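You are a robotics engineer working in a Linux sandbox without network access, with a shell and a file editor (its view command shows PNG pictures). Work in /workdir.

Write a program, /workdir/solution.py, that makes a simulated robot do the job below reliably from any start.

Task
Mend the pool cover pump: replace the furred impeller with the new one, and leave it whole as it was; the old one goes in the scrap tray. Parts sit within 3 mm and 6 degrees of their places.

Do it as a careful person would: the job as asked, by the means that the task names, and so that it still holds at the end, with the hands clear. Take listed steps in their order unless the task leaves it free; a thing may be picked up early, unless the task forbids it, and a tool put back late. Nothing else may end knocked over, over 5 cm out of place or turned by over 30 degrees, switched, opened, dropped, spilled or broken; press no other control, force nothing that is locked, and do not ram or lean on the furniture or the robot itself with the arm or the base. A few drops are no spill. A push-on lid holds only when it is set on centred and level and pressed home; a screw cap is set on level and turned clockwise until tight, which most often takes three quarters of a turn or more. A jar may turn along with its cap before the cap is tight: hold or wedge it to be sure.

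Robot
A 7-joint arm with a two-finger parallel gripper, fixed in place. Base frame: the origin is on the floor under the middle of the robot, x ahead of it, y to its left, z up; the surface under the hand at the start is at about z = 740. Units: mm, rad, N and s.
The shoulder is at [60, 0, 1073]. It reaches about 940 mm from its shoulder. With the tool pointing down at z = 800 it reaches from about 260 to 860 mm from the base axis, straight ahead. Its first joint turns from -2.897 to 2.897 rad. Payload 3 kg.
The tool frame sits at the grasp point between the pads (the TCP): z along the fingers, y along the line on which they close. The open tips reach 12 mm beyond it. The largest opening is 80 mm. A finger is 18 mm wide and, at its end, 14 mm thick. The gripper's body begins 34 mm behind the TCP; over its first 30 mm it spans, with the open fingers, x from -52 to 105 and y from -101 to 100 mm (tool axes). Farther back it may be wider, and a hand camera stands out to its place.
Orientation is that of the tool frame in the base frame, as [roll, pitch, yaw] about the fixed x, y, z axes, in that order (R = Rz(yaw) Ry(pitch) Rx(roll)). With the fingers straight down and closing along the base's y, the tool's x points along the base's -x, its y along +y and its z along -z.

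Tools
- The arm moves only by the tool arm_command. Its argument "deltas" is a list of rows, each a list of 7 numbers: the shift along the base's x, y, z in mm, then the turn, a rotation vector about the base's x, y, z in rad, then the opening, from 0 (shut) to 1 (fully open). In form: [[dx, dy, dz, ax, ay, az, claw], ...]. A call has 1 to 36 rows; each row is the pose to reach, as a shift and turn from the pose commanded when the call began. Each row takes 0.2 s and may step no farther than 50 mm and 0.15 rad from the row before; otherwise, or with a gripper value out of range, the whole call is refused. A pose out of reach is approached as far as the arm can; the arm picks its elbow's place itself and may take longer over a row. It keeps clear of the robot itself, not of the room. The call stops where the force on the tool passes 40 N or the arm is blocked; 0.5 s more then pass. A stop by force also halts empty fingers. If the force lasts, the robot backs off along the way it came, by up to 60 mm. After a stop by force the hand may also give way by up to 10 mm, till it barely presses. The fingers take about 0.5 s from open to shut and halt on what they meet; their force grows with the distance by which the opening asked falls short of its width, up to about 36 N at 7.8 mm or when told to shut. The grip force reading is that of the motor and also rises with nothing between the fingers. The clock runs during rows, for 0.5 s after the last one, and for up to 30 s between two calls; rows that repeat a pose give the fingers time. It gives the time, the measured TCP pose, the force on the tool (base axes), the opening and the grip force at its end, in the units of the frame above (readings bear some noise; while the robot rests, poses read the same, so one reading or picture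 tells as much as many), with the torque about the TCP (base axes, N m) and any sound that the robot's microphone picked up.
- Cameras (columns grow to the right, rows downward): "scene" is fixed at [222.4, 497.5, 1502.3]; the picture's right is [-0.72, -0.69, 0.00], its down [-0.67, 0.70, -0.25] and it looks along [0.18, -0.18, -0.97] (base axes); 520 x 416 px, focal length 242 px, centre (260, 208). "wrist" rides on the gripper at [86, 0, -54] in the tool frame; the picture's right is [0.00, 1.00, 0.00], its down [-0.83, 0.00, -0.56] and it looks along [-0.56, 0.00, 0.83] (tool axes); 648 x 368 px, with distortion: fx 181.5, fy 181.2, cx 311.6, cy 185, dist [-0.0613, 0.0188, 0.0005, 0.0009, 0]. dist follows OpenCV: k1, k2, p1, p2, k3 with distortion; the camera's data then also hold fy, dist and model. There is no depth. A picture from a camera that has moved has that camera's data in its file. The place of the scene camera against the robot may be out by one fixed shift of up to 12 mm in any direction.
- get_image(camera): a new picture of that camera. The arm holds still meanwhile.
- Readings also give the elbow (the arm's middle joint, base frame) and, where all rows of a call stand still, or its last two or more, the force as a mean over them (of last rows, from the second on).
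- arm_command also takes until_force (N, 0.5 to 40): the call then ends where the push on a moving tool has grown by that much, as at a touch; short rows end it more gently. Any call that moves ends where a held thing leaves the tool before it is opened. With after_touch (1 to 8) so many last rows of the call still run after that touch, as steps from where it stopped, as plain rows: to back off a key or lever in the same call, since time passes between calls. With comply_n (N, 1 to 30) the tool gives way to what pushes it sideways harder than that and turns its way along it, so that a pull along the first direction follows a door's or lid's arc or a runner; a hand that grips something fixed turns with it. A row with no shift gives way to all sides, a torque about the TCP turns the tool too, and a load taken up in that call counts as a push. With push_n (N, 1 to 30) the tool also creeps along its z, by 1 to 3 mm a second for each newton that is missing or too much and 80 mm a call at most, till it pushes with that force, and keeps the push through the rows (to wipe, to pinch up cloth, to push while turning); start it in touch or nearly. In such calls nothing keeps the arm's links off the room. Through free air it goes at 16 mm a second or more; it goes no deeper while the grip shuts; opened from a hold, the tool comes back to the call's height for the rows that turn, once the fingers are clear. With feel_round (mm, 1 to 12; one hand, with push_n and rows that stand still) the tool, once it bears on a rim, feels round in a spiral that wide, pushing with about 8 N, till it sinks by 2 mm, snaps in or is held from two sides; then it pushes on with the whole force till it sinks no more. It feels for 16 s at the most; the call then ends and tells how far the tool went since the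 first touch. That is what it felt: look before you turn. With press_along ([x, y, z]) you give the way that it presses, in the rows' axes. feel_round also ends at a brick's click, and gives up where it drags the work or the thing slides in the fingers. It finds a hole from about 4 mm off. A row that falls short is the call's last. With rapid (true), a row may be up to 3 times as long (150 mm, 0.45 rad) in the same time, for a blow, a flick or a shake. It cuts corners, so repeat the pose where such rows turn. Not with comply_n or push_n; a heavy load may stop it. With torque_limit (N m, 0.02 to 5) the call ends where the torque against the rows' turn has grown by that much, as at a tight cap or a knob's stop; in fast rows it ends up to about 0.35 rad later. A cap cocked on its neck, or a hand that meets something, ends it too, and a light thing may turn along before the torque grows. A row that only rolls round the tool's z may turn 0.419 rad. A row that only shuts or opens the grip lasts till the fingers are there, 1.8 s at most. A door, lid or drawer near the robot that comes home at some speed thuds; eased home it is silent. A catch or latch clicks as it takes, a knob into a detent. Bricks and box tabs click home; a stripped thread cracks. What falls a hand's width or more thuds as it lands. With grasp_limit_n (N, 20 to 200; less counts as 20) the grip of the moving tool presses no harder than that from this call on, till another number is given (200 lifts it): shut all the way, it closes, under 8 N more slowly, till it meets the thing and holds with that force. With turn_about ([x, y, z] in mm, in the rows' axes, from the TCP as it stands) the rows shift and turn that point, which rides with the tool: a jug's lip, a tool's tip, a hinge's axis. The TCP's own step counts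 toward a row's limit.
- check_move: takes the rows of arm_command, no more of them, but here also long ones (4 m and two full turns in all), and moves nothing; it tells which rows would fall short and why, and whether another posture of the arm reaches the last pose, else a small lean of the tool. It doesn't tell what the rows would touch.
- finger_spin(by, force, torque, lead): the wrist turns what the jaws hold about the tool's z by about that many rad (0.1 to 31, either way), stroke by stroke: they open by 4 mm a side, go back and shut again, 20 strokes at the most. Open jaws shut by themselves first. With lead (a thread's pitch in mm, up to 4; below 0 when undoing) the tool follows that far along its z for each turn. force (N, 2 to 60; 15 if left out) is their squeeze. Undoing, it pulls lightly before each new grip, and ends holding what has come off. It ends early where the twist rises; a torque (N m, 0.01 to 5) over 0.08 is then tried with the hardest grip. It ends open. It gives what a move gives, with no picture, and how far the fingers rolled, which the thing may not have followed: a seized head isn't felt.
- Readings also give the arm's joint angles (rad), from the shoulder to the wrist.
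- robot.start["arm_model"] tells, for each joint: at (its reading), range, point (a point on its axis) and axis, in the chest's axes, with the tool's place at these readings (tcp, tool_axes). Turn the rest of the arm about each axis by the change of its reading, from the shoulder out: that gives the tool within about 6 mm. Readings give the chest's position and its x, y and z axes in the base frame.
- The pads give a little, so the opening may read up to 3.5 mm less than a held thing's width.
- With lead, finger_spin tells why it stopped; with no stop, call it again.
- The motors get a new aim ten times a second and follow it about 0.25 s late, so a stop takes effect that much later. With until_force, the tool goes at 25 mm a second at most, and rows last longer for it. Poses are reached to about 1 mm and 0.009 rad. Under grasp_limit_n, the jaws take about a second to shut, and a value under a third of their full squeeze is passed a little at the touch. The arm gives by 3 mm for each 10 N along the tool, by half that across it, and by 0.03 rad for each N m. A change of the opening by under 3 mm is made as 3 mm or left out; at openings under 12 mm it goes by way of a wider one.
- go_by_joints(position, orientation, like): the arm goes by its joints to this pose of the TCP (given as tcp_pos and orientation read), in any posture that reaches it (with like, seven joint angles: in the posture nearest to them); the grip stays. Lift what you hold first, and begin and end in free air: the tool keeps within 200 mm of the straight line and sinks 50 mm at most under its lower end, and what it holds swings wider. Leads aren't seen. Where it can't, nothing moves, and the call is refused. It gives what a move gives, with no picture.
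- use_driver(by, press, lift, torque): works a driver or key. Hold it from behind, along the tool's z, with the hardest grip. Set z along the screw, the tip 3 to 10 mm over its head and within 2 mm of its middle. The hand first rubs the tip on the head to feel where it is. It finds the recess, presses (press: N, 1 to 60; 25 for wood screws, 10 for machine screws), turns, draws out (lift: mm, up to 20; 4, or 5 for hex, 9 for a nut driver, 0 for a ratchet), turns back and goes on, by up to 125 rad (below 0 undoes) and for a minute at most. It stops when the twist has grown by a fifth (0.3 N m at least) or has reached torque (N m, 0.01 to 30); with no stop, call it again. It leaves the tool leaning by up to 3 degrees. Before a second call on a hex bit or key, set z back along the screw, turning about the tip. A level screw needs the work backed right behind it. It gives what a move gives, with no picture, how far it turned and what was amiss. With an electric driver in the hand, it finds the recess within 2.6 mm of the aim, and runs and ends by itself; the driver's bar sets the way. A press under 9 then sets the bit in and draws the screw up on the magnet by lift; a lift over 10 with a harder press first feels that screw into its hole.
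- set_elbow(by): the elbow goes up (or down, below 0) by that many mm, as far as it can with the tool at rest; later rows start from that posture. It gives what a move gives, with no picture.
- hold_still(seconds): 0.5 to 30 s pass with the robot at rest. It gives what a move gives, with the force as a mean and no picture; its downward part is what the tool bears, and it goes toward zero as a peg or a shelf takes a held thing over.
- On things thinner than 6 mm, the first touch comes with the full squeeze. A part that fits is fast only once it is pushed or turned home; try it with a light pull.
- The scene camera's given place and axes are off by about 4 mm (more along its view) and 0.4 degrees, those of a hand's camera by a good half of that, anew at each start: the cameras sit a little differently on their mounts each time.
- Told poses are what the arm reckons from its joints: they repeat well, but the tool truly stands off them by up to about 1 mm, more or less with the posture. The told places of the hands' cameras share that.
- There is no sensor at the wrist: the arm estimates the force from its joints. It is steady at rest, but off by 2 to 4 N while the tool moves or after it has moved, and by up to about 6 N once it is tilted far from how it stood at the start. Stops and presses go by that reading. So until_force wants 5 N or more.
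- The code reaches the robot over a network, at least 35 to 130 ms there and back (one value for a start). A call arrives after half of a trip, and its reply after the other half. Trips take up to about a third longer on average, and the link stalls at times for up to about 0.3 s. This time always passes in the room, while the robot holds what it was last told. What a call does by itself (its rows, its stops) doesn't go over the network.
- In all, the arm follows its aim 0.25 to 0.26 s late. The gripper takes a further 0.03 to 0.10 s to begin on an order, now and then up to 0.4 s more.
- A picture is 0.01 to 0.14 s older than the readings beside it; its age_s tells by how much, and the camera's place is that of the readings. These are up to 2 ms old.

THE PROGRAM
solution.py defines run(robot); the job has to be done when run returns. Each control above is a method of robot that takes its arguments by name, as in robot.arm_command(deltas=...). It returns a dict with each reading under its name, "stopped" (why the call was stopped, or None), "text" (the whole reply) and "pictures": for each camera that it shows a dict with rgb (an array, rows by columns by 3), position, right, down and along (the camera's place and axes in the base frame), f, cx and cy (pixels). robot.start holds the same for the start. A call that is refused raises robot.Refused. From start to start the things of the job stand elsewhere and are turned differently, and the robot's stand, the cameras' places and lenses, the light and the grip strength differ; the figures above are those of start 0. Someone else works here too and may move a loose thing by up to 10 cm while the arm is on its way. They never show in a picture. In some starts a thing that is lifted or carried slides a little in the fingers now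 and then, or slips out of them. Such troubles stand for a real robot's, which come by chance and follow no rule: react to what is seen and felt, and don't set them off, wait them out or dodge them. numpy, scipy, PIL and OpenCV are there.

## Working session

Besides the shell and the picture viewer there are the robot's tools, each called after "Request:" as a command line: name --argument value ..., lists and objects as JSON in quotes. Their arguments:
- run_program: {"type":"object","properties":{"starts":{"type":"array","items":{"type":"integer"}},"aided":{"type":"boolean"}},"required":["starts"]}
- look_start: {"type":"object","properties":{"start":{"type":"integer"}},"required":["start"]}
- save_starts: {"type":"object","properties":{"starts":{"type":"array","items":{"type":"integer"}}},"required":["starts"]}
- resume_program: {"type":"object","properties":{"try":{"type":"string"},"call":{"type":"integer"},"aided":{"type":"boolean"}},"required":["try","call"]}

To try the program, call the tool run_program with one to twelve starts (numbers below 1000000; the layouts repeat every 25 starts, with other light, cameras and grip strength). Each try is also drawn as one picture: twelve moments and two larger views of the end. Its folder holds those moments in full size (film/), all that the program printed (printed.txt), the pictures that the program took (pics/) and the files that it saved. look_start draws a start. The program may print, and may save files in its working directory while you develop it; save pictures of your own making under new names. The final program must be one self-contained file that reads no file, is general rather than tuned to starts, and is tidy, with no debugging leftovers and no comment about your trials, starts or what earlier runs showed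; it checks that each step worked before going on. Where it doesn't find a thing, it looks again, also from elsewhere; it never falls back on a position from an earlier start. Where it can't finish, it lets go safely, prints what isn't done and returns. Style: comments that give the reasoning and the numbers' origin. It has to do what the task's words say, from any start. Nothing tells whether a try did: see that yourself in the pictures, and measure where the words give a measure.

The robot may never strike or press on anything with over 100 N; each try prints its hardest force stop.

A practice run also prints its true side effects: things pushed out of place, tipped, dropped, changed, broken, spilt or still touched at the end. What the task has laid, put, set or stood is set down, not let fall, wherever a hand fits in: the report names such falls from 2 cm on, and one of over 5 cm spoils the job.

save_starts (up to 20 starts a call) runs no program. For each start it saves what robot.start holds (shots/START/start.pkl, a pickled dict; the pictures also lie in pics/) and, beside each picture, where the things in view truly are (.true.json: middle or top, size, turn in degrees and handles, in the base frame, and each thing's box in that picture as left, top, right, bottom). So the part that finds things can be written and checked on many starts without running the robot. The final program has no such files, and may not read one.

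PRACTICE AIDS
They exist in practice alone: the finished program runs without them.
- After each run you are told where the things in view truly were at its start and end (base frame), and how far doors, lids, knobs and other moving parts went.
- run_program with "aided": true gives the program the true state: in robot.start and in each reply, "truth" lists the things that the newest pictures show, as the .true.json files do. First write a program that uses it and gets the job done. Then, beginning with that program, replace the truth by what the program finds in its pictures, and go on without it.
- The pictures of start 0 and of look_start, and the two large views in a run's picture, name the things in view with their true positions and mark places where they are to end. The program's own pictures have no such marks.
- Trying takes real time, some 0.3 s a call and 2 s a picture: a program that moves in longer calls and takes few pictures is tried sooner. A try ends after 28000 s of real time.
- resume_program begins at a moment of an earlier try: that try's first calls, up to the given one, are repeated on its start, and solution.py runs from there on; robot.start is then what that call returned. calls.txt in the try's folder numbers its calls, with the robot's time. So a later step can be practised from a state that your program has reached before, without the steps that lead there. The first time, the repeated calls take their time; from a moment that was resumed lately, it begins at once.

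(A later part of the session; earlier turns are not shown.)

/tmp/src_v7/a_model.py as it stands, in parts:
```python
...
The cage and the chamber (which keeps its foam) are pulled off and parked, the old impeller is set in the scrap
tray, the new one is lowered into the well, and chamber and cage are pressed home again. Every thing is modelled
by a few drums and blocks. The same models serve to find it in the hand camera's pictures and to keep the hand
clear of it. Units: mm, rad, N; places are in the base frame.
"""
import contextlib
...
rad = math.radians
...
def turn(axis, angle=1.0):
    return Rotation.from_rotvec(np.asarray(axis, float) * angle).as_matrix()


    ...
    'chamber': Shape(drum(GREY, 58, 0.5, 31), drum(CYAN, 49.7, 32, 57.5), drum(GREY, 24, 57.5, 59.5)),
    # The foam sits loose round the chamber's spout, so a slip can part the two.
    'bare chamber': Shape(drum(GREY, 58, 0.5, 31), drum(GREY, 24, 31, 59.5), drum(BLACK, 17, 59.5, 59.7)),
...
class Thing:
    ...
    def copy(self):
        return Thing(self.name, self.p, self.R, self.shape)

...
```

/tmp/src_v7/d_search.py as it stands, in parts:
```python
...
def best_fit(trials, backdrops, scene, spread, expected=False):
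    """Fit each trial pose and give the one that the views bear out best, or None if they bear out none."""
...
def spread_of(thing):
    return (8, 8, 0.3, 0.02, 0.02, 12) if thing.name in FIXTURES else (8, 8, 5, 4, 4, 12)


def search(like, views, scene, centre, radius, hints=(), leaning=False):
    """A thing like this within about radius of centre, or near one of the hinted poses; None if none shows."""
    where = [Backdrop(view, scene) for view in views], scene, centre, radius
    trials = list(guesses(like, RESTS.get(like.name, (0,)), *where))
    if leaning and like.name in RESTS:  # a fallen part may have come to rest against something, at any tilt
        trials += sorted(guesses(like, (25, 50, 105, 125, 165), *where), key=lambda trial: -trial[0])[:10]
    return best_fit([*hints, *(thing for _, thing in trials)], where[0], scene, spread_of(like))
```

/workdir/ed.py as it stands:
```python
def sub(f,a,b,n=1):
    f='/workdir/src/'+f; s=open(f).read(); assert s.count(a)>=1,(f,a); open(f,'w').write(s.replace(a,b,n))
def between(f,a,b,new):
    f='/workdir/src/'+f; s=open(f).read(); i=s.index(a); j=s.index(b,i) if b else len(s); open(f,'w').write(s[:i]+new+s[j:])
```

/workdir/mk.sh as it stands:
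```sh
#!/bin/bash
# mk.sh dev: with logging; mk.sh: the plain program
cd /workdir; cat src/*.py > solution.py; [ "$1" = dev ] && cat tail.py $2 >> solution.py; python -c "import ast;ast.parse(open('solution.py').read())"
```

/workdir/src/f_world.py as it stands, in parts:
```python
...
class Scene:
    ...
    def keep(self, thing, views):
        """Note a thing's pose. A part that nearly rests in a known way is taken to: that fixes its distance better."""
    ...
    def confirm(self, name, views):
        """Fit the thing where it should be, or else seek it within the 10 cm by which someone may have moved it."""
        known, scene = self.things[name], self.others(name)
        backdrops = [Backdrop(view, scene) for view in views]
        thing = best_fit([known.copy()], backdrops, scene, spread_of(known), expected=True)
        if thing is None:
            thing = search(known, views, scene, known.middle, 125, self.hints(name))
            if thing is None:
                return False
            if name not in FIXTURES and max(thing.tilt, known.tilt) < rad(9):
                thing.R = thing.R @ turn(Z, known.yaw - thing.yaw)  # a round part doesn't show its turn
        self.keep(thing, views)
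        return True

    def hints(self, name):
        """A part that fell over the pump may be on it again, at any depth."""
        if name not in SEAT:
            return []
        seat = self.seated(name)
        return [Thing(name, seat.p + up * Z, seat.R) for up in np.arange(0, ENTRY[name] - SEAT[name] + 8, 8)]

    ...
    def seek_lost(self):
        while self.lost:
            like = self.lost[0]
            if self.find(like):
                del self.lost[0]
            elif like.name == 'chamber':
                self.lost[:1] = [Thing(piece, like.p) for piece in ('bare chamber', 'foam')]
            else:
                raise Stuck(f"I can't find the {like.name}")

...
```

```bash
cd /workdir; for s in 61 68; do grep -E "picked|hold|TOUCH|plan" runs/040_start$s/log.txt | cut -c1-150 | head -6; grep -E "plan" runs/039_start$s/log.txt | head -2 | tail -1| cut -c1-150; sed -n 24,32p runs/039_start$s/calls.txt | cut -c1-200; done; echo; for r in 032 039; do echo $r; for d in runs/$r*; do awk '/picked/{n=$3; split($0,a,/[][]/); split(a[2],b," "); z=b[3]} / hold /{split($0,a,/[][]/); split(a[2],b," "); if(n!=""){printf "%s:%.0f ", n, b[3]-z}; n=""}' $d/log.txt; echo; done; done
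```

```text
  36.0  v7 keep holder p[644.3 475.2 739.8] tilt0 yaw135 ERR[ 1.3  1.2 -0.2] true tilt 0 yaw -45.0
  36.0 mount [ 0.5 -0.8 -5.1] [-0.1  0.1  0.1] pump p[461.9 495.3 739.2] tilt0 yaw-35 ERR[ 0.3  1.2 -0.3] true tilt 0 yaw -35.0  ['pump', 'leaflet', '
  36.0  plan cage [461.8 495.4 909.7] az-0 l10 w 21 43 -> table 0.0 [332.3 608.1 822.5] az-0 l10
  76.7  plan cage [461.9 495.8 909.9] az-0 l10 w 21 43 -> table 0.0 [332.3 608.1 822.5] az-0 l10
  84.9  picked cage [14.   0.  81.1] gap 20.7
  91.9  v10 hold [14.5 -0.4 83.3] cage p[332.  608.4 773.8] tilt0 yaw-20 ERR[ 0.3  1.3 -0.7] true tilt 1 yaw -23.0 gap 20.6
  76.4  plan cage [462.  495.7 909.9] az-0 l10 w 21 43 -> table 0.0 [332.3 608.1 822.5] az-0 l10
24 82.8 s get_image
25 84.5 s arm_command
26 86.5 s arm_command
27 90.5 s arm_command
28 94.2 s hold_still
29 95.5 s arm_command
30 97.4 s arm_command
31 99.0 s arm_command
32 99.1 s get_image
  37.1  v7 keep holder p[658.9 514.  740. ] tilt0 yaw32 ERR[ 0.9 -0.  -0. ] true tilt 0 yaw -57.0
  37.1 mount [-0.1 -0.5  1.4] [-0. -0.  0.] pump p[516.  618.6 740.4] tilt0 yaw-76 ERR[ 0.2 -1.1  0.9] true tilt 0 yaw -76.0  ['pump', 'leaflet', 'tra
  37.1  plan cage [516.  618.6 910.9] az0 l10 w 21 43 -> table 0.0 [353.6 565.7 822.5] az0 l10
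  78.2  plan cage [516.  618.6 911. ] az0 l10 w 21 43 -> table 0.0 [353.6 565.7 822.5] az0 l10
  86.8  picked cage [14.  -0.4 81.2] gap 21.1
  93.7  v10 hold [14.  -0.4 80.8] cage p[354.1 565.5 776.7] tilt0 yaw-66 ERR[-0.1 -0.4  1.2] true tilt 0 yaw -67.0 gap 21.1
  78.2  plan cage [516.  618.7 911. ] az0 l10 w 21 43 -> table 0.0 [353.6 565.7 822.5] az0 l10
24 84.4 s get_image
25 85.5 s arm_command
26 86.8 s arm_command
27 88.8 s arm_command
28 92.7 s arm_command
29 92.8 s get_image
30 93.9 s arm_command
31 97.4 s hold_still
32 98.8 s arm_command

032
cage:0 chamber:0 old:1 new:-1 chamber:1 cage:0 
cage:-1 chamber:0 old:1 new:1 chamber:1 cage:0 
cage:-1 chamber:3 old:1 new:-2 chamber:0 cage:-0 
chamber:0 old:1 new:-0 chamber:2 cage:0 
cage:-1 chamber:-1 old:1 new:-0 chamber:-2 cage:-2 cage:-1 
cage:4 chamber:1 old:1 new:0 new:-1 chamber:0 cage:-1 
cage:0 chamber:0 old:1 new:0 chamber:1 cage:0 
cage:0 chamber:13 old:0 new:-0 chamber:0 cage:-0 
cage:0 chamber:1 old:2 new:1 chamber:1 cage:0 
cage:-0 chamber:-1 old:2 new:-0 chamber:0 cage:-1 
cage:0 chamber:-1 old:1 new:2 new:-0 chamber:1 cage:-0 
cage:0 chamber:-1 old:1 new:-1 chamber:-4 cage:-0 
039
cage:0 chamber:-1 old:-0 new:0 chamber:1 cage:-0 
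chamber:2 old:4 new:1 chamber:2 cage:1 
cage:0 chamber:1 old:1 new:-0 chamber:0 cage:-0 
cage:0 chamber:1 old:2 new:-1 chamber:0 cage:-0 
cage:0 chamber:0 old:1 new:-0 chamber:0 cage:-0 
cage:-1 chamber:1 old:2 new:0 chamber:1 cage:1 
cage:-0 chamber:1 old:1 new:-0 chamber:0 cage:-0 
cage:-0 chamber:1 old:1 new:22 new:1 chamber:7 chamber:-0 cage:-1 
cage:18 chamber:0 old:1 new:-2 chamber:-0 cage:1 
chamber:1 old:6 new:-0 chamber:0 cage:-1 
cage:0 chamber:1 old:-1 new:0 chamber:2 cage:-0 
cage:1 chamber:-3 old:1 new:-1 chamber:0 cage:-0 
```

```bash
cd /workdir; cat > /tmp/e6.py <<'EOF'
from ed import *
sub('d_search.py','''    return best_fit([*hints, *(thing for _, thing in trials)], where[0], scene, spread_of(like))
''','''    thing = best_fit([*hints, *(thing for _, thing in trials)], where[0], scene, spread_of(like))
    if thing and all(solid.round for solid in like.shape.solids) and max(thing.tilt, like.tilt) < rad(9):
        thing.R = thing.R @ turn(Z, like.yaw - thing.yaw)  # a round part doesn't show its turn, so keep the last known
    return thing
''')
between('f_world.py','''        thing = best_fit([known.copy()]''','''    def hints(''','''        thing = (best_fit([known.copy()], backdrops, scene, spread_of(known), expected=True)
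                 or search(known, views, scene, known.middle, 125, self.hints(name)))
        if thing:
            self.keep(thing, views)
        return bool(thing)

''')
sub('a_model.py','''tray, the new one is lowered into the well, and chamber and cage are pressed home again. Every thing is modelled
by a few drums and blocks. The same models serve to find it in the hand camera's pictures and to keep the hand
clear of it. Units: mm, rad, N; places are in the base frame.
''','''tray, the new one is lowered into the well, and chamber and cage are pressed home again. A part that slips or is
moved is sought, stood up if need be, and taken anew. Every thing is modelled by a few drums and blocks. The same
models serve to find it in the hand camera's pictures and to keep the hand clear of it.

Units: mm, rad, N; places are in the base frame.
''')
sub('a_model.py','''    # The foam sits loose round the chamber's spout, so a slip can part the two.''','''    # The foam sits loose round the chamber's spout, so a fall can part the two.''')
sub('f_world.py','''            elif like.name == 'chamber':
''','''            elif like.name == 'chamber':  # it may have lost its foam
''')
EOF
python /tmp/e6.py; ./mk.sh; awk 'length>120' solution.py; python - <<'EOF'
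import ast,re
s=open('/workdir/solution.py').read(); t=ast.parse(s)
names=[n.name for n in ast.walk(t) if isinstance(n,(ast.FunctionDef,ast.ClassDef))]+[x.id for n in t.body if isinstance(n,ast.Assign) for tt in n.targets for x in ast.walk(tt) if isinstance(x,ast.Name)]
print([n for n in names if len(re.findall(r'\b%s\b'%n,s))<2], len(s.split('\n')))
EOF
sed -n '/^class Hands/,$p' solution.py
```

```text
['run'] 1618
class Hands(Planner):
    """Carries out the plans, with a look or a touch to check each move."""

    def __init__(self, robot):
        super().__init__(robot)
        self.placed = None  # the part that the hand has just put where it belongs
        self.home = self.arm.pose

    def refresh(self, name):
        """Look at a part from where the hand is; False if it is not about where it was thought to be."""
        before, view = self.things[name].copy(), self.look()
        if self.on_pump(before):
            pump = self.things['pump'].copy()
            self.update('pump', view)
            moved = self.things['pump'].R @ pump.R.T
            self.things[name] = Thing(name, self.things['pump'].p + moved @ (before.p - pump.p), moved @ before.R)
        self.update(name, view)
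        now = self.things[name]
        return norm(now.middle - before.middle) < 7 and now.R[:, 2] @ before.R[:, 2] > math.cos(rad(12))

    def approach(self, name, where, away_from=None):
        """Go over the part, till two looks agree on where it is. Gives the plan, or None if there is none."""
        settled = False
        for _ in range(6):
            plan = self.plan(self.things[name], where, away_from)
            if plan:
                self.arm.opening = plan.opening
                self.travel(plan.grasp.shifted(HOVER * Z))
            if settled or not plan:
                return plan
            settled = self.refresh(name)
        raise Mishap(f"the {name} keeps moving")

    def grasp(self, name, plan):
        part = self.things[name]
        self.arm.lower(plan.grasp.p[2], force=8)
        if self.arm.p[2] > plan.grasp.p[2] + 4:
            raise Mishap(f"the fingers met something over the {name}")

        # A last look with the part between the open fingers; from this close it is good to a fraction of a mm.
        self.confirm(name, [self.look()])
        shift = flat(self.things[name].middle - part.middle + plan.grasp.p - self.arm.p)
        if norm(shift) > 6 or self.things[name].R[:, 2] @ part.R[:, 2] < math.cos(rad(15)):
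            raise Mishap(f"the {name} isn't between the fingers")
        if norm(shift) > 0.8:
            self.arm.follow([self.arm.pose.shifted(shift)], 2, until_force=8)
        self.arm.open_to(SQUEEZE.get(name, 0))
        if self.arm.empty and name != 'foam' or not 0.6 * plan.width < self.arm.gap < plan.width + 6:
            self.arm.open_to(plan.opening)
            raise Mishap(f"the fingers didn't close on the {name} as they should")
        self.hold(self.things.pop(name), self.arm)
        self.home_yaw.setdefault(KIND[name], self.carried(self.arm).yaw - self.things['pump'].yaw)

    def lift(self):
        """The first 14 mm slowly: a push fit lets go within them, and the load must then be the part's alone."""
        start = self.arm.pose
        if not self.arm.follow([start.shifted(14 * Z)], 2) or self.arm.push < -12:
            self.arm.lower(start.p[2])
            self.release(self.arm.gap + 20)
            raise Mishap("the part didn't come free")

    def release(self, opening):
        """Open, and rise to where the part can be seen."""
        self.things[self.held.name], self.held = self.carried(self.arm), None
        self.arm.open_to(opening)
        self.arm.move(self.arm.pose.shifted(HOVER * Z), step=12)

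    def aim(self, target):
        """The landing pose for the part as it now sits in the hand."""
        pose = self.arm.pose
        landing = self.landing(target, pose.az, lean_for(target.tilt, self.carried(self.arm), pose))
        if abs(landing.lean - pose.lean) < rad(3) or landing.in_reach() and self.is_free(landing.hand(self.arm.gap), 1):
            return landing
        return self.landing(target, pose.az, pose.lean)

    def set_down(self, target, pose, width, leeway=15):
        """Carry the part to its place on the table or in the tray, and let go once it touches.

        It may touch early by leeway: as much as a slide in the fingers would explain.
        """
        name, above = self.held.name, (self.slack(pose) + 4) * Z
        self.travel(pose.shifted(above))
        view = self.look()
        self.check_hold(view)
        if target.where == 'tray':
            inside = (target.spot - self.things['tray'].p) @ self.things['tray'].R
            self.update('tray', view)
            target = target._replace(spot=self.things['tray'].p + self.things['tray'].R @ inside)
        landing = self.aim(target)
        self.travel(landing.shifted(above))
        if self.arm.lower(landing.p[2], beyond=25):
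            raise Mishap(f"the {name} touched nothing")
        if self.arm.p[2] > landing.p[2] + leeway:
            self.check_hold(self.look())
            if self.carried(self.arm).lowest > target.spot[2] + 8:
                raise Mishap(f"something is in the {name}'s way")
        self.release(self.room_to_open(self.arm.pose.shifted(2 * Z), self.carried(self.arm), width) or width + 12)
        self.update(name, self.look())

    def insert(self, target, pose):
        """Lower the held part onto its seat. Where it catches on a rim, try again a little to each side."""
        name = self.held.name

        def over_entry(tool, by):
            return tool.shifted((TABLE_Z + ENTRY[name] + by - self.carried(tool).p[2]) * Z)

        self.travel(over_entry(pose, self.slack(pose) + 4))
        self.check_hold(self.look())
        pose = self.aim(target)
        # The fits leave about 2 mm of play, and the pictures are least sure along the camera's heading.
        for ahead, left in ((0, 0), (0, 0), (1.6, 0), (-1.6, 0), (0, 1.6), (0, -1.6), (3, 0), (-3, 0)):
            self.travel(over_entry(pose, 18))
            view = self.look()
            self.check_hold(view)
            self.update('pump', view)
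            target = target._replace(spot=self.seated(name).p + turn(Z, pose.az) @ (ahead, left, 0))
            pose = self.aim(target)
            self.travel(over_entry(pose, 18))
            self.arm.move(self.arm.pose.shifted(flat(target.spot - self.carried(self.arm).p)), step=2)
            self.arm.lower(pose.p[2], beyond=4 if name in PUSH_FITS else 0)
            if self.is_in(name):
                return
        raise Mishap(f"the {name} won't go onto its seat")

    def is_in(self, name):
        """After lowering: is the held part on its seat, and if it is a push fit, has it snapped home?"""
        # A chamber that has caught stands 4 mm high. The magnet in its well and the foam on its spout are
        # guided for 28 mm or more, so they are safe well before they are down.
        seat = self.seated(name).p[2]
        limit = seat + (3 if name in PUSH_FITS else 18)
        if self.carried(self.arm).p[2] > limit:
            self.check_hold(self.look())  # an early touch may only mean that it has slid down in the fingers
            if self.carried(self.arm).p[2] > limit + 2:
                return False
        if name in PUSH_FITS:
            if self.arm.p[2] - seat > GRIPS[name][0][0] + 9:
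                return True  # too little of it is left between the pads to press by; it is taken anew
            if not self.arm.press(PRESS):
                return False
        self.placed = name
        return True

    def handle(self, name, where, away_from=None):
        """One move of the part toward where it is wanted; False if I see no way to take it."""
        plan = self.approach(name, where, away_from)
        if not plan:
            return False
        self.grasp(name, plan)
        self.placed = None
        self.lift()
        if plan.target.where == 'pump':
            self.insert(plan.target, plan.release)
            self.release(min(plan.width + 20, FULL_OPENING))
            self.refresh(name)
        else:
            self.set_down(plan.target, plan.release, plan.width)
            self.placed = name if plan.target.where == 'tray' else None
        return True

    def shove(self, name):
        """Push a part that can't be taken where it is into the open, slowly; False if I see no way to."""
        stroke = self.things[name].lowest < TABLE_Z + 20 and self.plan_shove(self.things[name])
        if not stroke:
            return False
        start, end = stroke
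        self.arm.opening = NIP
        self.travel(start.shifted(70 * Z))
        self.lost.append(self.things[name])
        self.unlucky.append(start)  # if the part is still there afterwards, try another way
        if not self.arm.lower(start.p[2]):
            raise Mishap(f"the hand met something beside the {name}")
        self.arm.follow([end], 3, until_force=7)
        self.things[name].p += self.arm.p - start.p
        self.arm.follow([self.arm.pose.towards(start, 0.1)], 3)
        self.withdraw()
        return True

    def make_room(self, name):
        """Set the nearest loose neighbour of this part farther off; False if there is none that I can move."""
        part = self.things[name]
        near = [other for other in self.others(name) if other.name in GRIPS and other.lowest < TABLE_Z + 20
                and not self.in_tray(other) and not other.clears(part, 150)]
        near.sort(key=lambda other: norm(other.middle - part.middle))
        return any(self.handle(other.name, 'table', away_from=name) for other in near)

    def bring(self, name, where):
        """Move the part toward where it is wanted, or else make that possible."""
        if name != 'foam' and 'foam' in self.things and self.things['foam'].lowest > TABLE_Z + 20:
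            name, where = 'foam', 'table'  # it has landed on something, where it would be in the way
        if not (self.handle(name, where) or self.make_room(name) or self.shove(name)):
            self.lost.append(self.things[name])
            raise Mishap(f"I see no way to take the {name}")

    def in_tray(self, part):
        tray = self.things['tray']
        inside = (part.middle - tray.p) @ tray.R
        return abs(inside[0]) < 56 and abs(inside[1]) < 46 and part.lowest < TABLE_Z + 10

    def recover(self):
        """After a mishap: note what has fallen and rise clear, or put down what is still held."""
        self.arm.wait(3)  # what fell may still be rolling
        if self.held and self.arm.empty and self.held.name != 'foam':  # the fingers can't feel the foam
            self.lost.append(self.carried(self.arm))
            self.held = None
            self.arm.open_to(self.arm.opening + 8)
        if not self.held:
            return self.withdraw()
        self.arm.follow([self.arm.pose.shifted(20 * Z)], 4)
        self.arm.unflip()
        self.check_hold(self.look())
        spot = self.parking_spots(self.held.name, self.arm.p)[0][1]
        target = Target(0, 'table', spot, 0 if self.carried(self.arm).tilt < rad(30) else None)
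        # If it touches early here too, it hangs lower than I can see.
        return self.set_down(target, self.landing(target, outward(spot), 0.0), self.arm.gap, leeway=np.inf)

    def withdraw(self):
        self.arm.follow([within_reach(self.arm.pose.at_height(min(self.arm.p[2] + 70, 1045)))], 12)
        self.arm.open_to(FULL_OPENING)
        self.arm.unflip()

    def let_go(self):
        """Whatever state things are in: leave nothing in the hand, and take it back to where it began."""
        with contextlib.suppress(Mishap, Stuck, self.robot.Refused):
            if self.held:
                self.recover()
        with contextlib.suppress(Mishap, self.robot.Refused):
            if self.held:
                self.arm.lower(TABLE_Z + 12)
                self.release(min(self.arm.gap + 20, FULL_OPENING))
        with contextlib.suppress(Mishap, self.robot.Refused):
            self.withdraw()
            self.travel(self.home)


# ------------------------------------------------------------------ the job
class Job(Hands):
    """Each step does one move at most and gives True once a look has shown that it is done."""

    def known_as(self, name):
        return 'bare chamber' if name == 'chamber' and 'bare chamber' in self.things else name

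    def loosen(self, name):
        """From now on this part is a thing of its own."""
        if self.fast and self.fast[-1].name == name:
            self.fast.pop()
            self.things[name] = self.seated(name)
            self.reshape_pump()

    def take_off(self, name):
        name = self.known_as(name)
        self.loosen(name)
        if self.things[name].lowest < TABLE_Z + 20:
            return True
        self.bring(name, 'table')
        return False

    def scrap(self, name):
        self.loosen(name)
        if self.in_tray(self.things[name]):  # if it fell in, it is set down properly where the fingers can get at it
            return self.placed == name or not self.handle(name, 'tray')
        self.bring(name, 'tray')
        return False

    def put_on(self, name):
        name = self.known_as(name)
        part, pump = self.things[name], self.things['pump']
        if self.placed == name and norm(part.p - self.seated(name).p) < 3 and part.tilt < rad(6):
            self.fast.append(Thing(name, SEAT[name] * Z, pump.R.T @ self.things.pop(name).R))
            self.reshape_pump()
            return True
        self.bring(name, 'pump')
        return False

    def put_foam_back(self):
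        return 'foam' not in self.things or self.put_on('foam')

    def still_scrapped(self, name):
        views = self.close_views(self.things['tray'].middle, 280)
        self.update('tray', *views)
        self.update(name, *views)
        if self.in_tray(self.things[name]):
            return True
        self.bring(name, 'tray')
        return False

    def attempt(self, step):
        """Repeat a step till it is done. Righting a part that has fallen badly takes five moves or so."""
        mishaps, failed = 0, False
        for _ in range(25):
            try:
                if failed:
                    self.recover()
                failed = False
                self.seek_lost()
                if step():
                    return
            except (Mishap, self.robot.Refused) as mishap:
                mishaps, failed = mishaps + 1, True
                self.unlucky.append(self.arm.pose)
                if mishaps > 10:
                    raise Stuck(mishap) from mishap
                print(f"{mishap}; trying again")
        raise Stuck("I am getting nowhere")


def run(robot):
    job = Job(robot)
    todo = {"find the things": job.take_stock,
            "take off the cage": partial(job.take_off, 'cage'),
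            "take off the chamber": partial(job.take_off, 'chamber'),
            "put the old impeller in the tray": partial(job.scrap, 'old impeller'),
            "fit the new impeller": partial(job.put_on, 'new impeller'),
            "refit the chamber": partial(job.put_on, 'chamber'),
            "refit its foam if that came off": job.put_foam_back,
            "refit the cage": partial(job.put_on, 'cage'),
            "see that the old impeller is still in the tray": partial(job.still_scrapped, 'old impeller')}
    try:
        for task in list(todo):
            job.attempt(todo[task])
            del todo[task]
        print("The pump is mended.")
    except Stuck as reason:
        print(f"Stopped: {reason}. Not done: {'; '.join(todo)}.")
    finally:
        job.let_go()
```

```bash
cd /workdir; ./mk.sh; grep -c "development\|_wrap\|truth" solution.py; cp -r src /tmp/src_v8; md5sum solution.py
```

```text
0
024a53070f879a882a2f26108b54a780  solution.py
```

Request:
run_program --starts '[2000,2001,2002,2003,2004,2005,2006,2007,2008,2009,2010,2011]'

```text
start 2000: the program ran to its end; ended at 287 s after 155 calls; force stops 0; side effects: none; picture: runs/041_start2000/film.png
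truly, at the start (base frame, mm): pool cover pump middle [449.0, 645.0, 787.0], turned 11.0 degrees; new impeller middle [276.0, 437.0, 770.0], turned -153.0 degrees; filter foam middle [441.0, 643.0, 874.0], turned 11.0 degrees; strainer cage middle [441.0, 643.0, 871.0], turned 11.0 degrees; scrap top [240.0, 750.0, 744.0], turned -45.0 degrees
truly, at the end (base frame, mm): pool cover pump middle [449.0, 645.0, 787.0], turned 11.0 degrees; filter foam middle [440.0, 643.0, 874.0], turned 11.0 degrees; strainer cage middle [440.0, 643.0, 871.0], turned 11.0 degrees; furred impeller middle [241.0, 749.0, 775.0], turned 46.0 degrees; scrap top [240.0, 750.0, 744.0], turned -45.0 degrees
The pump is mended.

start 2001: the program ran to its end; ended at 308 s after 166 calls; force stops 0; side effects: none; picture: runs/041_start2001/film.png
truly, at the start (base frame, mm): pool cover pump middle [486.0, 515.0, 787.0], turned -25.0 degrees; new impeller middle [766.0, 445.0, 770.0], turned 130.0 degrees; filter foam middle [478.0, 519.0, 874.0], turned -25.0 degrees; pump chamber middle [478.0, 519.0, 858.0], turned -25.0 degrees; strainer cage middle [478.0, 519.0, 871.0], turned -25.0 degrees; scrap top [346.0, 714.0, 744.0], turned -45.0 degrees
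truly, at the end (base frame, mm): pool cover pump middle [486.0, 516.0, 787.0], turned -25.0 degrees; filter foam middle [478.0, 519.0, 874.0], turned -25.0 degrees; pump chamber middle [478.0, 519.0, 858.0], turned -25.0 degrees; strainer cage middle [478.0, 519.0, 871.0], turned -25.0 degrees; furred impeller middle [348.0, 714.0, 775.0], turned -22.0 degrees; scrap top [346.0, 714.0, 744.0], turned -45.0 degrees
The pump is mended.

start 2002: the program ran to its end; ended at 297 s after 159 calls; force stops 0; side effects: none; picture: runs/041_start2002/film.png
truly, at the start (base frame, mm): pool cover pump middle [528.0, 648.0, 787.0], turned -44.0 degrees; new impeller middle [357.0, 622.0, 770.0], turned -63.0 degrees; strainer cage middle [522.0, 655.0, 871.0], turned -44.0 degrees; scrap top [240.0, 750.0, 744.0], turned -45.0 degrees
truly, at the end (base frame, mm): pool cover pump middle [528.0, 648.0, 787.0], turned -44.0 degrees; strainer cage middle [521.0, 654.0, 871.0], turned -43.0 degrees; furred impeller middle [242.0, 750.0, 775.0], turned -13.0 degrees; scrap top [240.0, 750.0, 744.0], turned -45.0 degrees
The pump is mended.

start 2003: the program ran to its end; ended at 285 s after 154 calls; force stops 0; side effects: none; picture: runs/041_start2003/film.png
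truly, at the start (base frame, mm): pool cover pump middle [557.0, 593.0, 787.0], turned -33.0 degrees; new impeller middle [398.0, 376.0, 770.0], turned 24.0 degrees; filter foam middle [549.0, 598.0, 874.0], turned -33.0 degrees; pump chamber middle [549.0, 598.0, 858.0], turned -33.0 degrees; strainer cage middle [549.0, 598.0, 871.0], turned -33.0 degrees; scrap top [390.0, 728.0, 744.0], turned 21.0 degrees
truly, at the end (base frame, mm): pool cover pump middle [557.0, 593.0, 787.0], turned -33.0 degrees; filter foam middle [551.0, 597.0, 874.0], turned -35.0 degrees; pump chamber middle [550.0, 598.0, 858.0], turned -34.0 degrees; strainer cage middle [550.0, 598.0, 871.0], turned -34.0 degrees; furred impeller middle [388.0, 728.0, 775.0], turned -24.0 degrees; scrap top [390.0, 728.0, 744.0], turned 21.0 degrees
The pump is mended.

start 2004: the program ran to its end; ended at 324 s after 177 calls; force stops 0; side effects: none; picture: runs/041_start2004/film.png
truly, at the start (base frame, mm): pool cover pump middle [510.0, 634.0, 787.0], turned -38.0 degrees; new impeller middle [534.0, 395.0, 757.0], turned -29.0 degrees; filter foam middle [503.0, 639.0, 874.0], turned -38.0 degrees; strainer cage middle [503.0, 639.0, 871.0], turned -38.0 degrees; scrap top [276.0, 785.0, 744.0], turned -45.0 degrees; impeller holder middle [476.0, 448.0, 756.0], turned -31.0 degrees
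truly, at the end (base frame, mm): pool cover pump middle [510.0, 634.0, 787.0], turned -38.0 degrees; filter foam middle [502.0, 639.0, 874.0], turned -36.0 degrees; strainer cage middle [503.0, 639.0, 871.0], turned -37.0 degrees; furred impeller middle [278.0, 785.0, 775.0], turned -15.0 degrees; scrap top [276.0, 785.0, 744.0], turned -45.0 degrees; impeller holder middle [476.0, 448.0, 756.0], turned -31.0 degrees
The pump is mended.

start 2005: the program ran to its end; ended at 285 s after 157 calls; force stops 0; side effects: none; picture: runs/041_start2005/film.png
truly, at the start (base frame, mm): pool cover pump middle [338.0, 582.0, 787.0], turned -136.0 degrees; new impeller middle [477.0, 437.0, 770.0], turned 100.0 degrees; filter foam middle [345.0, 588.0, 874.0], turned -136.0 degrees; strainer cage middle [345.0, 588.0, 871.0], turned -136.0 degrees; scrap top [276.0, 785.0, 744.0], turned -45.0 degrees
truly, at the end (base frame, mm): pool cover pump middle [339.0, 582.0, 787.0], turned -136.0 degrees; filter foam middle [345.0, 589.0, 874.0], turned -135.0 degrees; strainer cage middle [345.0, 588.0, 871.0], turned -137.0 degrees; furred impeller middle [288.0, 796.0, 775.0], turned -136.0 degrees; scrap top [276.0, 785.0, 744.0], turned -45.0 degrees
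The pump is mended.

start 2006: the program ran to its end; ended at 304 s after 169 calls; force stops 0; side effects: none; picture: runs/041_start2006/film.png
truly, at the start (base frame, mm): pool cover pump middle [469.0, 419.0, 787.0], turned -15.0 degrees; new impeller middle [625.0, 588.0, 770.0], turned -19.0 degrees; filter foam middle [460.0, 422.0, 874.0], turned -15.0 degrees; strainer cage middle [460.0, 422.0, 871.0], turned -15.0 degrees; scrap top [417.0, 714.0, 744.0], turned -45.0 degrees
truly, at the end (base frame, mm): pool cover pump middle [469.0, 419.0, 787.0], turned -15.0 degrees; filter foam middle [460.0, 422.0, 874.0], turned -15.0 degrees; strainer cage middle [460.0, 422.0, 871.0], turned -13.0 degrees; furred impeller middle [418.0, 715.0, 775.0], turned -26.0 degrees; scrap top [417.0, 714.0, 744.0], turned -45.0 degrees
The pump is mended.

start 2007: the program ran to its end; ended at 302 s after 162 calls; force stops 0; side effects: none; picture: runs/041_start2007/film.png
truly, at the start (base frame, mm): pool cover pump middle [620.0, 564.0, 787.0], turned -22.0 degrees; new impeller middle [552.0, 287.0, 770.0], turned -34.0 degrees; filter foam middle [611.0, 567.0, 874.0], turned -22.0 degrees; strainer cage middle [611.0, 567.0, 871.0], turned -22.0 degrees; scrap top [311.0, 679.0, 744.0], turned -45.0 degrees; scrap tray middle [311.0, 679.0, 752.0], turned -45.0 degrees
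truly, at the end (base frame, mm): pool cover pump middle [620.0, 564.0, 787.0], turned -22.0 degrees; filter foam middle [611.0, 568.0, 874.0], turned -19.0 degrees; strainer cage middle [611.0, 567.0, 871.0], turned -20.0 degrees; furred impeller middle [311.0, 678.0, 775.0], turned -20.0 degrees; scrap top [311.0, 679.0, 744.0], turned -45.0 degrees; scrap tray middle [311.0, 679.0, 752.0], turned -45.0 degrees
The pump is mended.

start 2008: the program ran to its end; ended at 300 s after 161 calls; force stops 0; side effects: none; picture: runs/041_start2008/film.png
truly, at the start (base frame, mm): pool cover pump middle [452.0, 600.0, 787.0], turned -73.0 degrees; new impeller middle [738.0, 428.0, 770.0], turned -120.0 degrees; strainer cage middle [449.0, 608.0, 871.0], turned -73.0 degrees; scrap top [311.0, 750.0, 744.0], turned -45.0 degrees; scrap tray middle [311.0, 750.0, 752.0], turned -45.0 degrees
truly, at the end (base frame, mm): pool cover pump middle [452.0, 600.0, 787.0], turned -73.0 degrees; strainer cage middle [449.0, 608.0, 871.0], turned -72.0 degrees; furred impeller middle [312.0, 749.0, 775.0], turned -78.0 degrees; scrap top [311.0, 750.0, 744.0], turned -45.0 degrees; scrap tray middle [311.0, 750.0, 752.0], turned -45.0 degrees
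The pump is mended.

start 2009: the program ran to its end; ended at 285 s after 156 calls; force stops 0; side effects: none; picture: runs/041_start2009/film.png
truly, at the start (base frame, mm): pool cover pump middle [397.0, 638.0, 787.0], turned -12.0 degrees; new impeller middle [427.0, 486.0, 770.0], turned 60.0 degrees; strainer cage middle [388.0, 640.0, 871.0], turned -12.0 degrees; scrap top [240.0, 820.0, 744.0], turned -45.0 degrees
truly, at the end (base frame, mm): pool cover pump middle [396.0, 638.0, 787.0], turned -13.0 degrees; strainer cage middle [388.0, 640.0, 871.0], turned -12.0 degrees; furred impeller middle [241.0, 819.0, 775.0], turned -13.0 degrees; scrap top [240.0, 820.0, 744.0], turned -45.0 degrees
The pump is mended.

start 2010: the program ran to its end; ended at 293 s after 159 calls; force stops 0; side effects: none; picture: runs/041_start2010/film.png
truly, at the start (base frame, mm): pool cover pump middle [542.0, 604.0, 787.0], turned -105.0 degrees; new impeller middle [627.0, 436.0, 770.0], turned 59.0 degrees; filter foam middle [544.0, 613.0, 874.0], turned -105.0 degrees; strainer cage middle [544.0, 613.0, 871.0], turned -105.0 degrees; scrap top [417.0, 785.0, 744.0], turned -45.0 degrees
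truly, at the end (base frame, mm): pool cover pump middle [541.0, 605.0, 787.0], turned -105.0 degrees; filter foam middle [543.0, 612.0, 874.0], turned -96.0 degrees; strainer cage middle [544.0, 613.0, 871.0], turned -104.0 degrees; furred impeller middle [418.0, 785.0, 775.0], turned -85.0 degrees; scrap top [417.0, 785.0, 744.0], turned -45.0 degrees
The pump is mended.

start 2011: the program ran to its end; ended at 292 s after 156 calls; force stops 0; side effects: none; picture: runs/041_start2011/film.png
truly, at the start (base frame, mm): pool cover pump middle [468.0, 489.0, 787.0], turned -35.0 degrees; new impeller middle [623.0, 324.0, 770.0], turned -55.0 degrees; filter foam middle [461.0, 495.0, 874.0], turned -35.0 degrees; pump chamber middle [461.0, 495.0, 858.0], turned -35.0 degrees; strainer cage middle [461.0, 495.0, 871.0], turned -35.0 degrees; scrap top [346.0, 785.0, 744.0], turned -45.0 degrees
truly, at the end (base frame, mm): pool cover pump middle [468.0, 489.0, 787.0], turned -35.0 degrees; filter foam middle [462.0, 493.0, 874.0], turned -39.0 degrees; pump chamber middle [461.0, 494.0, 858.0], turned -36.0 degrees; strainer cage middle [461.0, 494.0, 871.0], turned -37.0 degrees; furred impeller middle [347.0, 784.0, 775.0], turned -19.0 degrees; scrap top [346.0, 785.0, 744.0], turned -45.0 degrees
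The pump is mended.
```

View /workdir/runs/041_start2004/film.png

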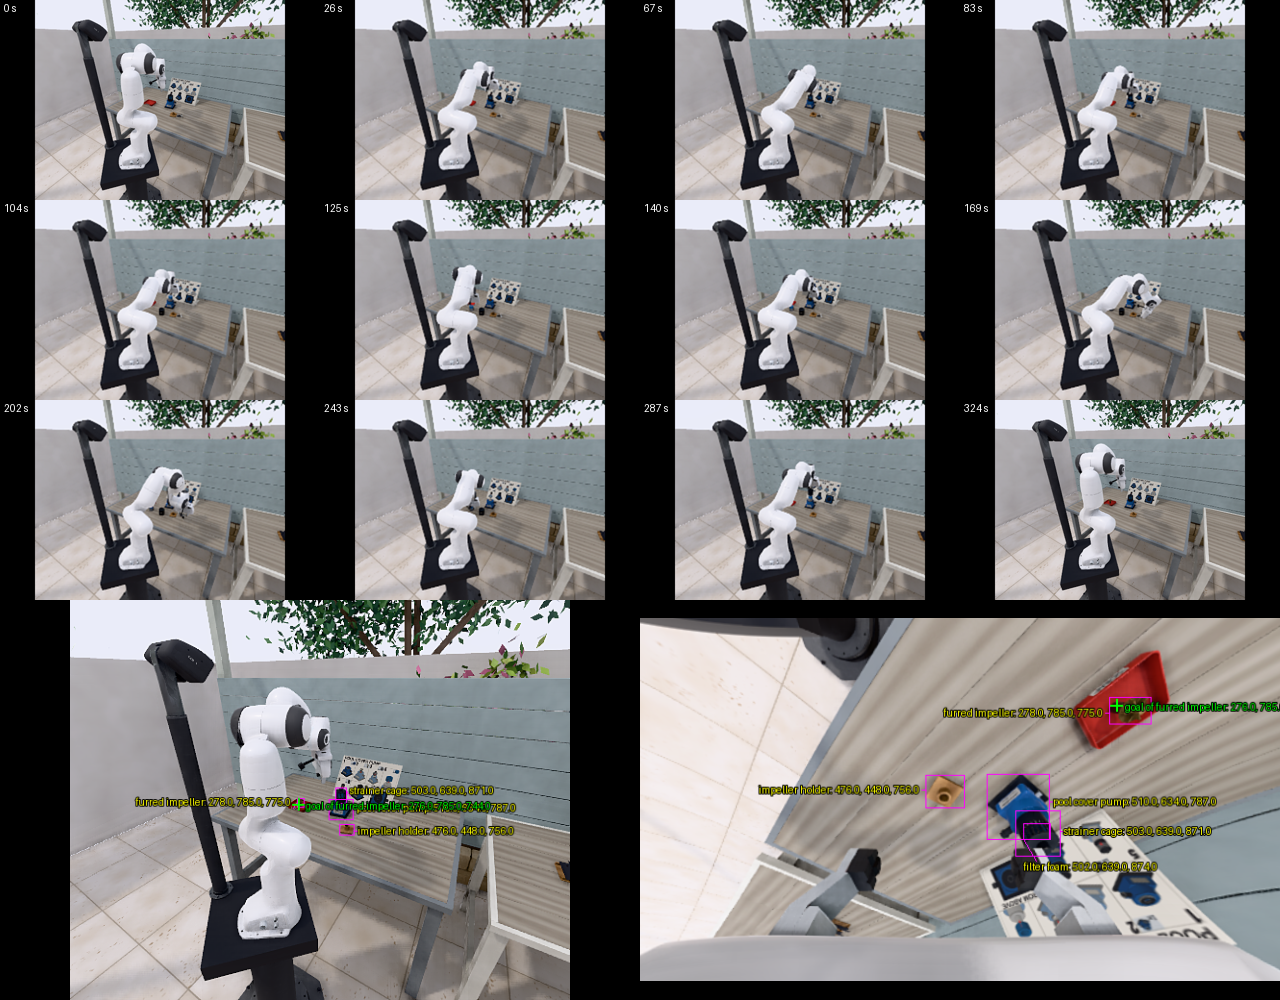

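Request:
run_program --starts '[2012,2013,2014,2015,2016,2017,2018,2019,2020,2021,2022,2023]'

```text
start 2012: the program ran to its end; ended at 296 s after 156 calls; force stops 0; side effects: none; picture: runs/042_start2012/film.png
truly, at the start (base frame, mm): pool cover pump middle [676.0, 437.0, 787.0], turned -123.0 degrees; new impeller middle [590.0, 352.0, 770.0], turned -159.0 degrees; filter foam middle [681.0, 445.0, 874.0], turned -123.0 degrees; strainer cage middle [681.0, 445.0, 871.0], turned -123.0 degrees; scrap top [452.0, 537.0, 744.0], turned -45.0 degrees; scrap tray middle [452.0, 537.0, 752.0], turned -45.0 degrees
truly, at the end (base frame, mm): pool cover pump middle [676.0, 437.0, 787.0], turned -123.0 degrees; filter foam middle [681.0, 445.0, 874.0], turned -122.0 degrees; strainer cage middle [681.0, 445.0, 871.0], turned -122.0 degrees; furred impeller middle [452.0, 538.0, 775.0], turned -96.0 degrees; scrap top [452.0, 537.0, 744.0], turned -45.0 degrees; scrap tray middle [452.0, 537.0, 752.0], turned -45.0 degrees
The pump is mended.

start 2013: the program ran to its end; ended at 302 s after 159 calls; force stops 0; side effects: none; picture: runs/042_start2013/film.png
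truly, at the start (base frame, mm): pool cover pump middle [645.0, 503.0, 787.0], turned -114.0 degrees; new impeller middle [615.0, 253.0, 780.0], turned 138.0 degrees; filter foam middle [648.0, 511.0, 874.0], turned -114.0 degrees; strainer cage middle [648.0, 511.0, 871.0], turned -114.0 degrees; scrap top [453.0, 537.0, 744.0], turned -45.0 degrees; impeller holder middle [610.0, 282.0, 756.0], turned -41.0 degrees
truly, at the end (base frame, mm): pool cover pump middle [644.0, 503.0, 787.0], turned -114.0 degrees; filter foam middle [647.0, 511.0, 874.0], turned -113.0 degrees; strainer cage middle [648.0, 511.0, 871.0], turned -113.0 degrees; furred impeller middle [453.0, 538.0, 775.0], turned -96.0 degrees; scrap top [453.0, 537.0, 744.0], turned -45.0 degrees; impeller holder middle [610.0, 282.0, 756.0], turned -41.0 degrees
The pump is mended.

start 2014: the program ran to its end; ended at 342 s after 179 calls; force stops 0; side effects: none; picture: runs/042_start2014/film.png
truly, at the start (base frame, mm): pool cover pump middle [427.0, 607.0, 787.0], turned -96.0 degrees; new impeller middle [391.0, 397.0, 770.0], turned -161.0 degrees; filter foam middle [428.0, 616.0, 874.0], turned -96.0 degrees; pump chamber middle [428.0, 616.0, 858.0], turned -96.0 degrees; strainer cage middle [428.0, 616.0, 871.0], turned -96.0 degrees; scrap top [276.0, 714.0, 744.0], turned -45.0 degrees; impeller holder middle [573.0, 403.0, 756.0], turned -45.0 degrees
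truly, at the end (base frame, mm): pool cover pump middle [427.0, 607.0, 787.0], turned -96.0 degrees; filter foam middle [428.0, 616.0, 874.0], turned -96.0 degrees; pump chamber middle [428.0, 616.0, 858.0], turned -95.0 degrees; strainer cage middle [428.0, 616.0, 871.0], turned -94.0 degrees; furred impeller middle [276.0, 713.0, 775.0], turned -78.0 degrees; scrap top [276.0, 714.0, 744.0], turned -45.0 degrees; impeller holder middle [573.0, 403.0, 756.0], turned -45.0 degrees
the part has slipped out; trying again
The pump is mended.

start 2015: the program ran to its end; ended at 287 s after 158 calls; force stops 0; side effects: none; picture: runs/042_start2015/film.png
truly, at the start (base frame, mm): pool cover pump middle [411.0, 707.0, 787.0], turned -31.0 degrees; new impeller middle [390.0, 523.0, 770.0], turned -149.0 degrees; filter foam middle [404.0, 711.0, 874.0], turned -31.0 degrees; strainer cage middle [404.0, 711.0, 871.0], turned -31.0 degrees; scrap top [205.0, 785.0, 744.0], turned -45.0 degrees
truly, at the end (base frame, mm): pool cover pump middle [411.0, 707.0, 787.0], turned -31.0 degrees; filter foam middle [405.0, 711.0, 874.0], turned -27.0 degrees; strainer cage middle [403.0, 711.0, 871.0], turned -30.0 degrees; furred impeller middle [206.0, 783.0, 775.0], turned -11.0 degrees; scrap top [205.0, 785.0, 744.0], turned -45.0 degrees
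The pump is mended.

start 2016: the program ran to its end; ended at 301 s after 162 calls; force stops 0; side effects: none; picture: runs/042_start2016/film.png
truly, at the start (base frame, mm): pool cover pump middle [325.0, 596.0, 787.0], turned -72.0 degrees; new impeller middle [370.0, 453.0, 770.0], turned 89.0 degrees; strainer cage middle [322.0, 604.0, 871.0], turned -72.0 degrees; scrap top [205.0, 785.0, 744.0], turned -45.0 degrees
truly, at the end (base frame, mm): pool cover pump middle [326.0, 596.0, 787.0], turned -72.0 degrees; strainer cage middle [323.0, 605.0, 871.0], turned -73.0 degrees; furred impeller middle [206.0, 784.0, 775.0], turned -71.0 degrees; scrap top [205.0, 785.0, 744.0], turned -45.0 degrees
The pump is mended.

start 2017: the program ran to its end; ended at 288 s after 160 calls; force stops 0; side effects: none; picture: runs/042_start2017/film.png
truly, at the start (base frame, mm): pool cover pump middle [553.0, 596.0, 787.0], turned -30.0 degrees; new impeller middle [695.0, 438.0, 770.0], turned 37.0 degrees; filter foam middle [545.0, 601.0, 874.0], turned -30.0 degrees; strainer cage middle [545.0, 601.0, 871.0], turned -30.0 degrees; scrap top [346.0, 714.0, 744.0], turned -45.0 degrees
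truly, at the end (base frame, mm): pool cover pump middle [553.0, 596.0, 787.0], turned -30.0 degrees; filter foam middle [545.0, 599.0, 874.0], turned -24.0 degrees; strainer cage middle [545.0, 601.0, 871.0], turned -30.0 degrees; furred impeller middle [348.0, 714.0, 775.0], turned -22.0 degrees; scrap top [346.0, 714.0, 744.0], turned -45.0 degrees
The pump is mended.

start 2018: the program ran to its end; ended at 779 s after 272 calls; force stops 0; side effects: none; picture: runs/042_start2018/film.png
truly, at the start (base frame, mm): pool cover pump middle [519.0, 611.0, 787.0], turned -76.0 degrees; new impeller middle [617.0, 524.0, 780.0], turned 109.0 degrees; filter foam middle [516.0, 619.0, 874.0], turned -76.0 degrees; pump chamber middle [516.0, 619.0, 858.0], turned -76.0 degrees; strainer cage middle [516.0, 619.0, 871.0], turned -76.0 degrees; scrap top [346.0, 785.0, 744.0], turned -45.0 degrees
truly, at the end (base frame, mm): pool cover pump middle [519.0, 611.0, 787.0], turned -76.0 degrees; filter foam middle [516.0, 620.0, 874.0], turned -75.0 degrees; pump chamber middle [516.0, 619.0, 858.0], turned -75.0 degrees; strainer cage middle [516.0, 619.0, 871.0], turned -75.0 degrees; furred impeller middle [347.0, 783.0, 775.0], turned -80.0 degrees; scrap top [346.0, 785.0, 744.0], turned -45.0 degrees
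The pump is mended.

start 2019: the program ran to its end; ended at 333 s after 179 calls; force stops 0; side effects: none; picture: runs/042_start2019/film.png
truly, at the start (base frame, mm): pool cover pump middle [457.0, 583.0, 787.0], turned -46.0 degrees; new impeller middle [617.0, 548.0, 770.0], turned -76.0 degrees; filter foam middle [451.0, 590.0, 874.0], turned -46.0 degrees; strainer cage middle [451.0, 590.0, 871.0], turned -46.0 degrees; scrap top [276.0, 714.0, 744.0], turned -45.0 degrees; impeller holder middle [573.0, 403.0, 756.0], turned -45.0 degrees
truly, at the end (base frame, mm): pool cover pump middle [457.0, 583.0, 787.0], turned -46.0 degrees; filter foam middle [450.0, 591.0, 874.0], turned -47.0 degrees; pump chamber middle [451.0, 590.0, 858.0], turned -46.0 degrees; strainer cage middle [451.0, 590.0, 871.0], turned -46.0 degrees; furred impeller middle [277.0, 715.0, 775.0], turned -17.0 degrees; scrap top [276.0, 714.0, 744.0], turned -45.0 degrees; impeller holder middle [573.0, 403.0, 756.0], turned -45.0 degrees
the part has slipped out; trying again
The pump is mended.

start 2020: the program ran to its end; ended at 314 s after 165 calls; force stops 0; side effects: none; picture: runs/042_start2020/film.png
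truly, at the start (base frame, mm): pool cover pump middle [459.0, 660.0, 787.0], turned -40.0 degrees; new impeller middle [674.0, 399.0, 770.0], turned -108.0 degrees; filter foam middle [452.0, 666.0, 874.0], turned -40.0 degrees; pump chamber middle [452.0, 666.0, 858.0], turned -40.0 degrees; strainer cage middle [452.0, 666.0, 871.0], turned -40.0 degrees; scrap top [382.0, 820.0, 744.0], turned -45.0 degrees
truly, at the end (base frame, mm): pool cover pump middle [459.0, 660.0, 787.0], turned -40.0 degrees; filter foam middle [451.0, 665.0, 874.0], turned -25.0 degrees; pump chamber middle [452.0, 666.0, 858.0], turned -40.0 degrees; strainer cage middle [452.0, 666.0, 871.0], turned -39.0 degrees; furred impeller middle [371.0, 809.0, 775.0], turned -82.0 degrees; scrap top [382.0, 820.0, 744.0], turned -45.0 degrees
The pump is mended.

start 2021: the program ran to its end; ended at 338 s after 177 calls; force stops 0; side effects: none; picture: runs/042_start2021/film.png
truly, at the start (base frame, mm): pool cover pump middle [435.0, 548.0, 787.0], turned -14.0 degrees; new impeller middle [623.0, 528.0, 770.0], turned -31.0 degrees; strainer cage middle [427.0, 551.0, 871.0], turned -14.0 degrees; scrap top [311.0, 750.0, 744.0], turned -45.0 degrees
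truly, at the end (base frame, mm): pool cover pump middle [435.0, 548.0, 787.0], turned -14.0 degrees; strainer cage middle [426.0, 550.0, 871.0], turned -10.0 degrees; furred impeller middle [312.0, 749.0, 775.0], turned -18.0 degrees; scrap top [311.0, 750.0, 744.0], turned -45.0 degrees
the part has slipped out; trying again
The pump is mended.

start 2022: the program ran to its end; ended at 292 s after 157 calls; force stops 0; side effects: none; picture: runs/042_start2022/film.png
truly, at the start (base frame, mm): pool cover pump middle [384.0, 592.0, 787.0], turned -100.0 degrees; new impeller middle [655.0, 463.0, 770.0], turned -57.0 degrees; filter foam middle [386.0, 601.0, 874.0], turned -100.0 degrees; pump chamber middle [386.0, 601.0, 858.0], turned -100.0 degrees; strainer cage middle [386.0, 601.0, 871.0], turned -100.0 degrees; scrap top [240.0, 750.0, 744.0], turned -45.0 degrees; impeller holder middle [537.0, 439.0, 756.0], turned -45.0 degrees
truly, at the end (base frame, mm): pool cover pump middle [384.0, 592.0, 787.0], turned -100.0 degrees; filter foam middle [385.0, 601.0, 874.0], turned -126.0 degrees; pump chamber middle [386.0, 601.0, 858.0], turned -100.0 degrees; strainer cage middle [386.0, 601.0, 871.0], turned -100.0 degrees; furred impeller middle [241.0, 749.0, 775.0], turned -73.0 degrees; scrap top [240.0, 750.0, 744.0], turned -45.0 degrees; impeller holder middle [537.0, 439.0, 756.0], turned -45.0 degrees
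The pump is mended.

start 2023: the program ran to its end; ended at 289 s after 160 calls; force stops 0; side effects: none; picture: runs/042_start2023/film.png
truly, at the start (base frame, mm): pool cover pump middle [480.0, 654.0, 787.0], turned -95.0 degrees; new impeller middle [445.0, 479.0, 770.0], turned -83.0 degrees; filter foam middle [481.0, 663.0, 874.0], turned -95.0 degrees; strainer cage middle [481.0, 663.0, 871.0], turned -95.0 degrees; scrap top [276.0, 714.0, 744.0], turned -45.0 degrees
truly, at the end (base frame, mm): pool cover pump middle [480.0, 654.0, 787.0], turned -95.0 degrees; filter foam middle [480.0, 663.0, 874.0], turned -96.0 degrees; strainer cage middle [480.0, 662.0, 871.0], turned -95.0 degrees; furred impeller middle [276.0, 713.0, 775.0], turned -77.0 degrees; scrap top [276.0, 714.0, 744.0], turned -45.0 degrees
The pump is mended.
```

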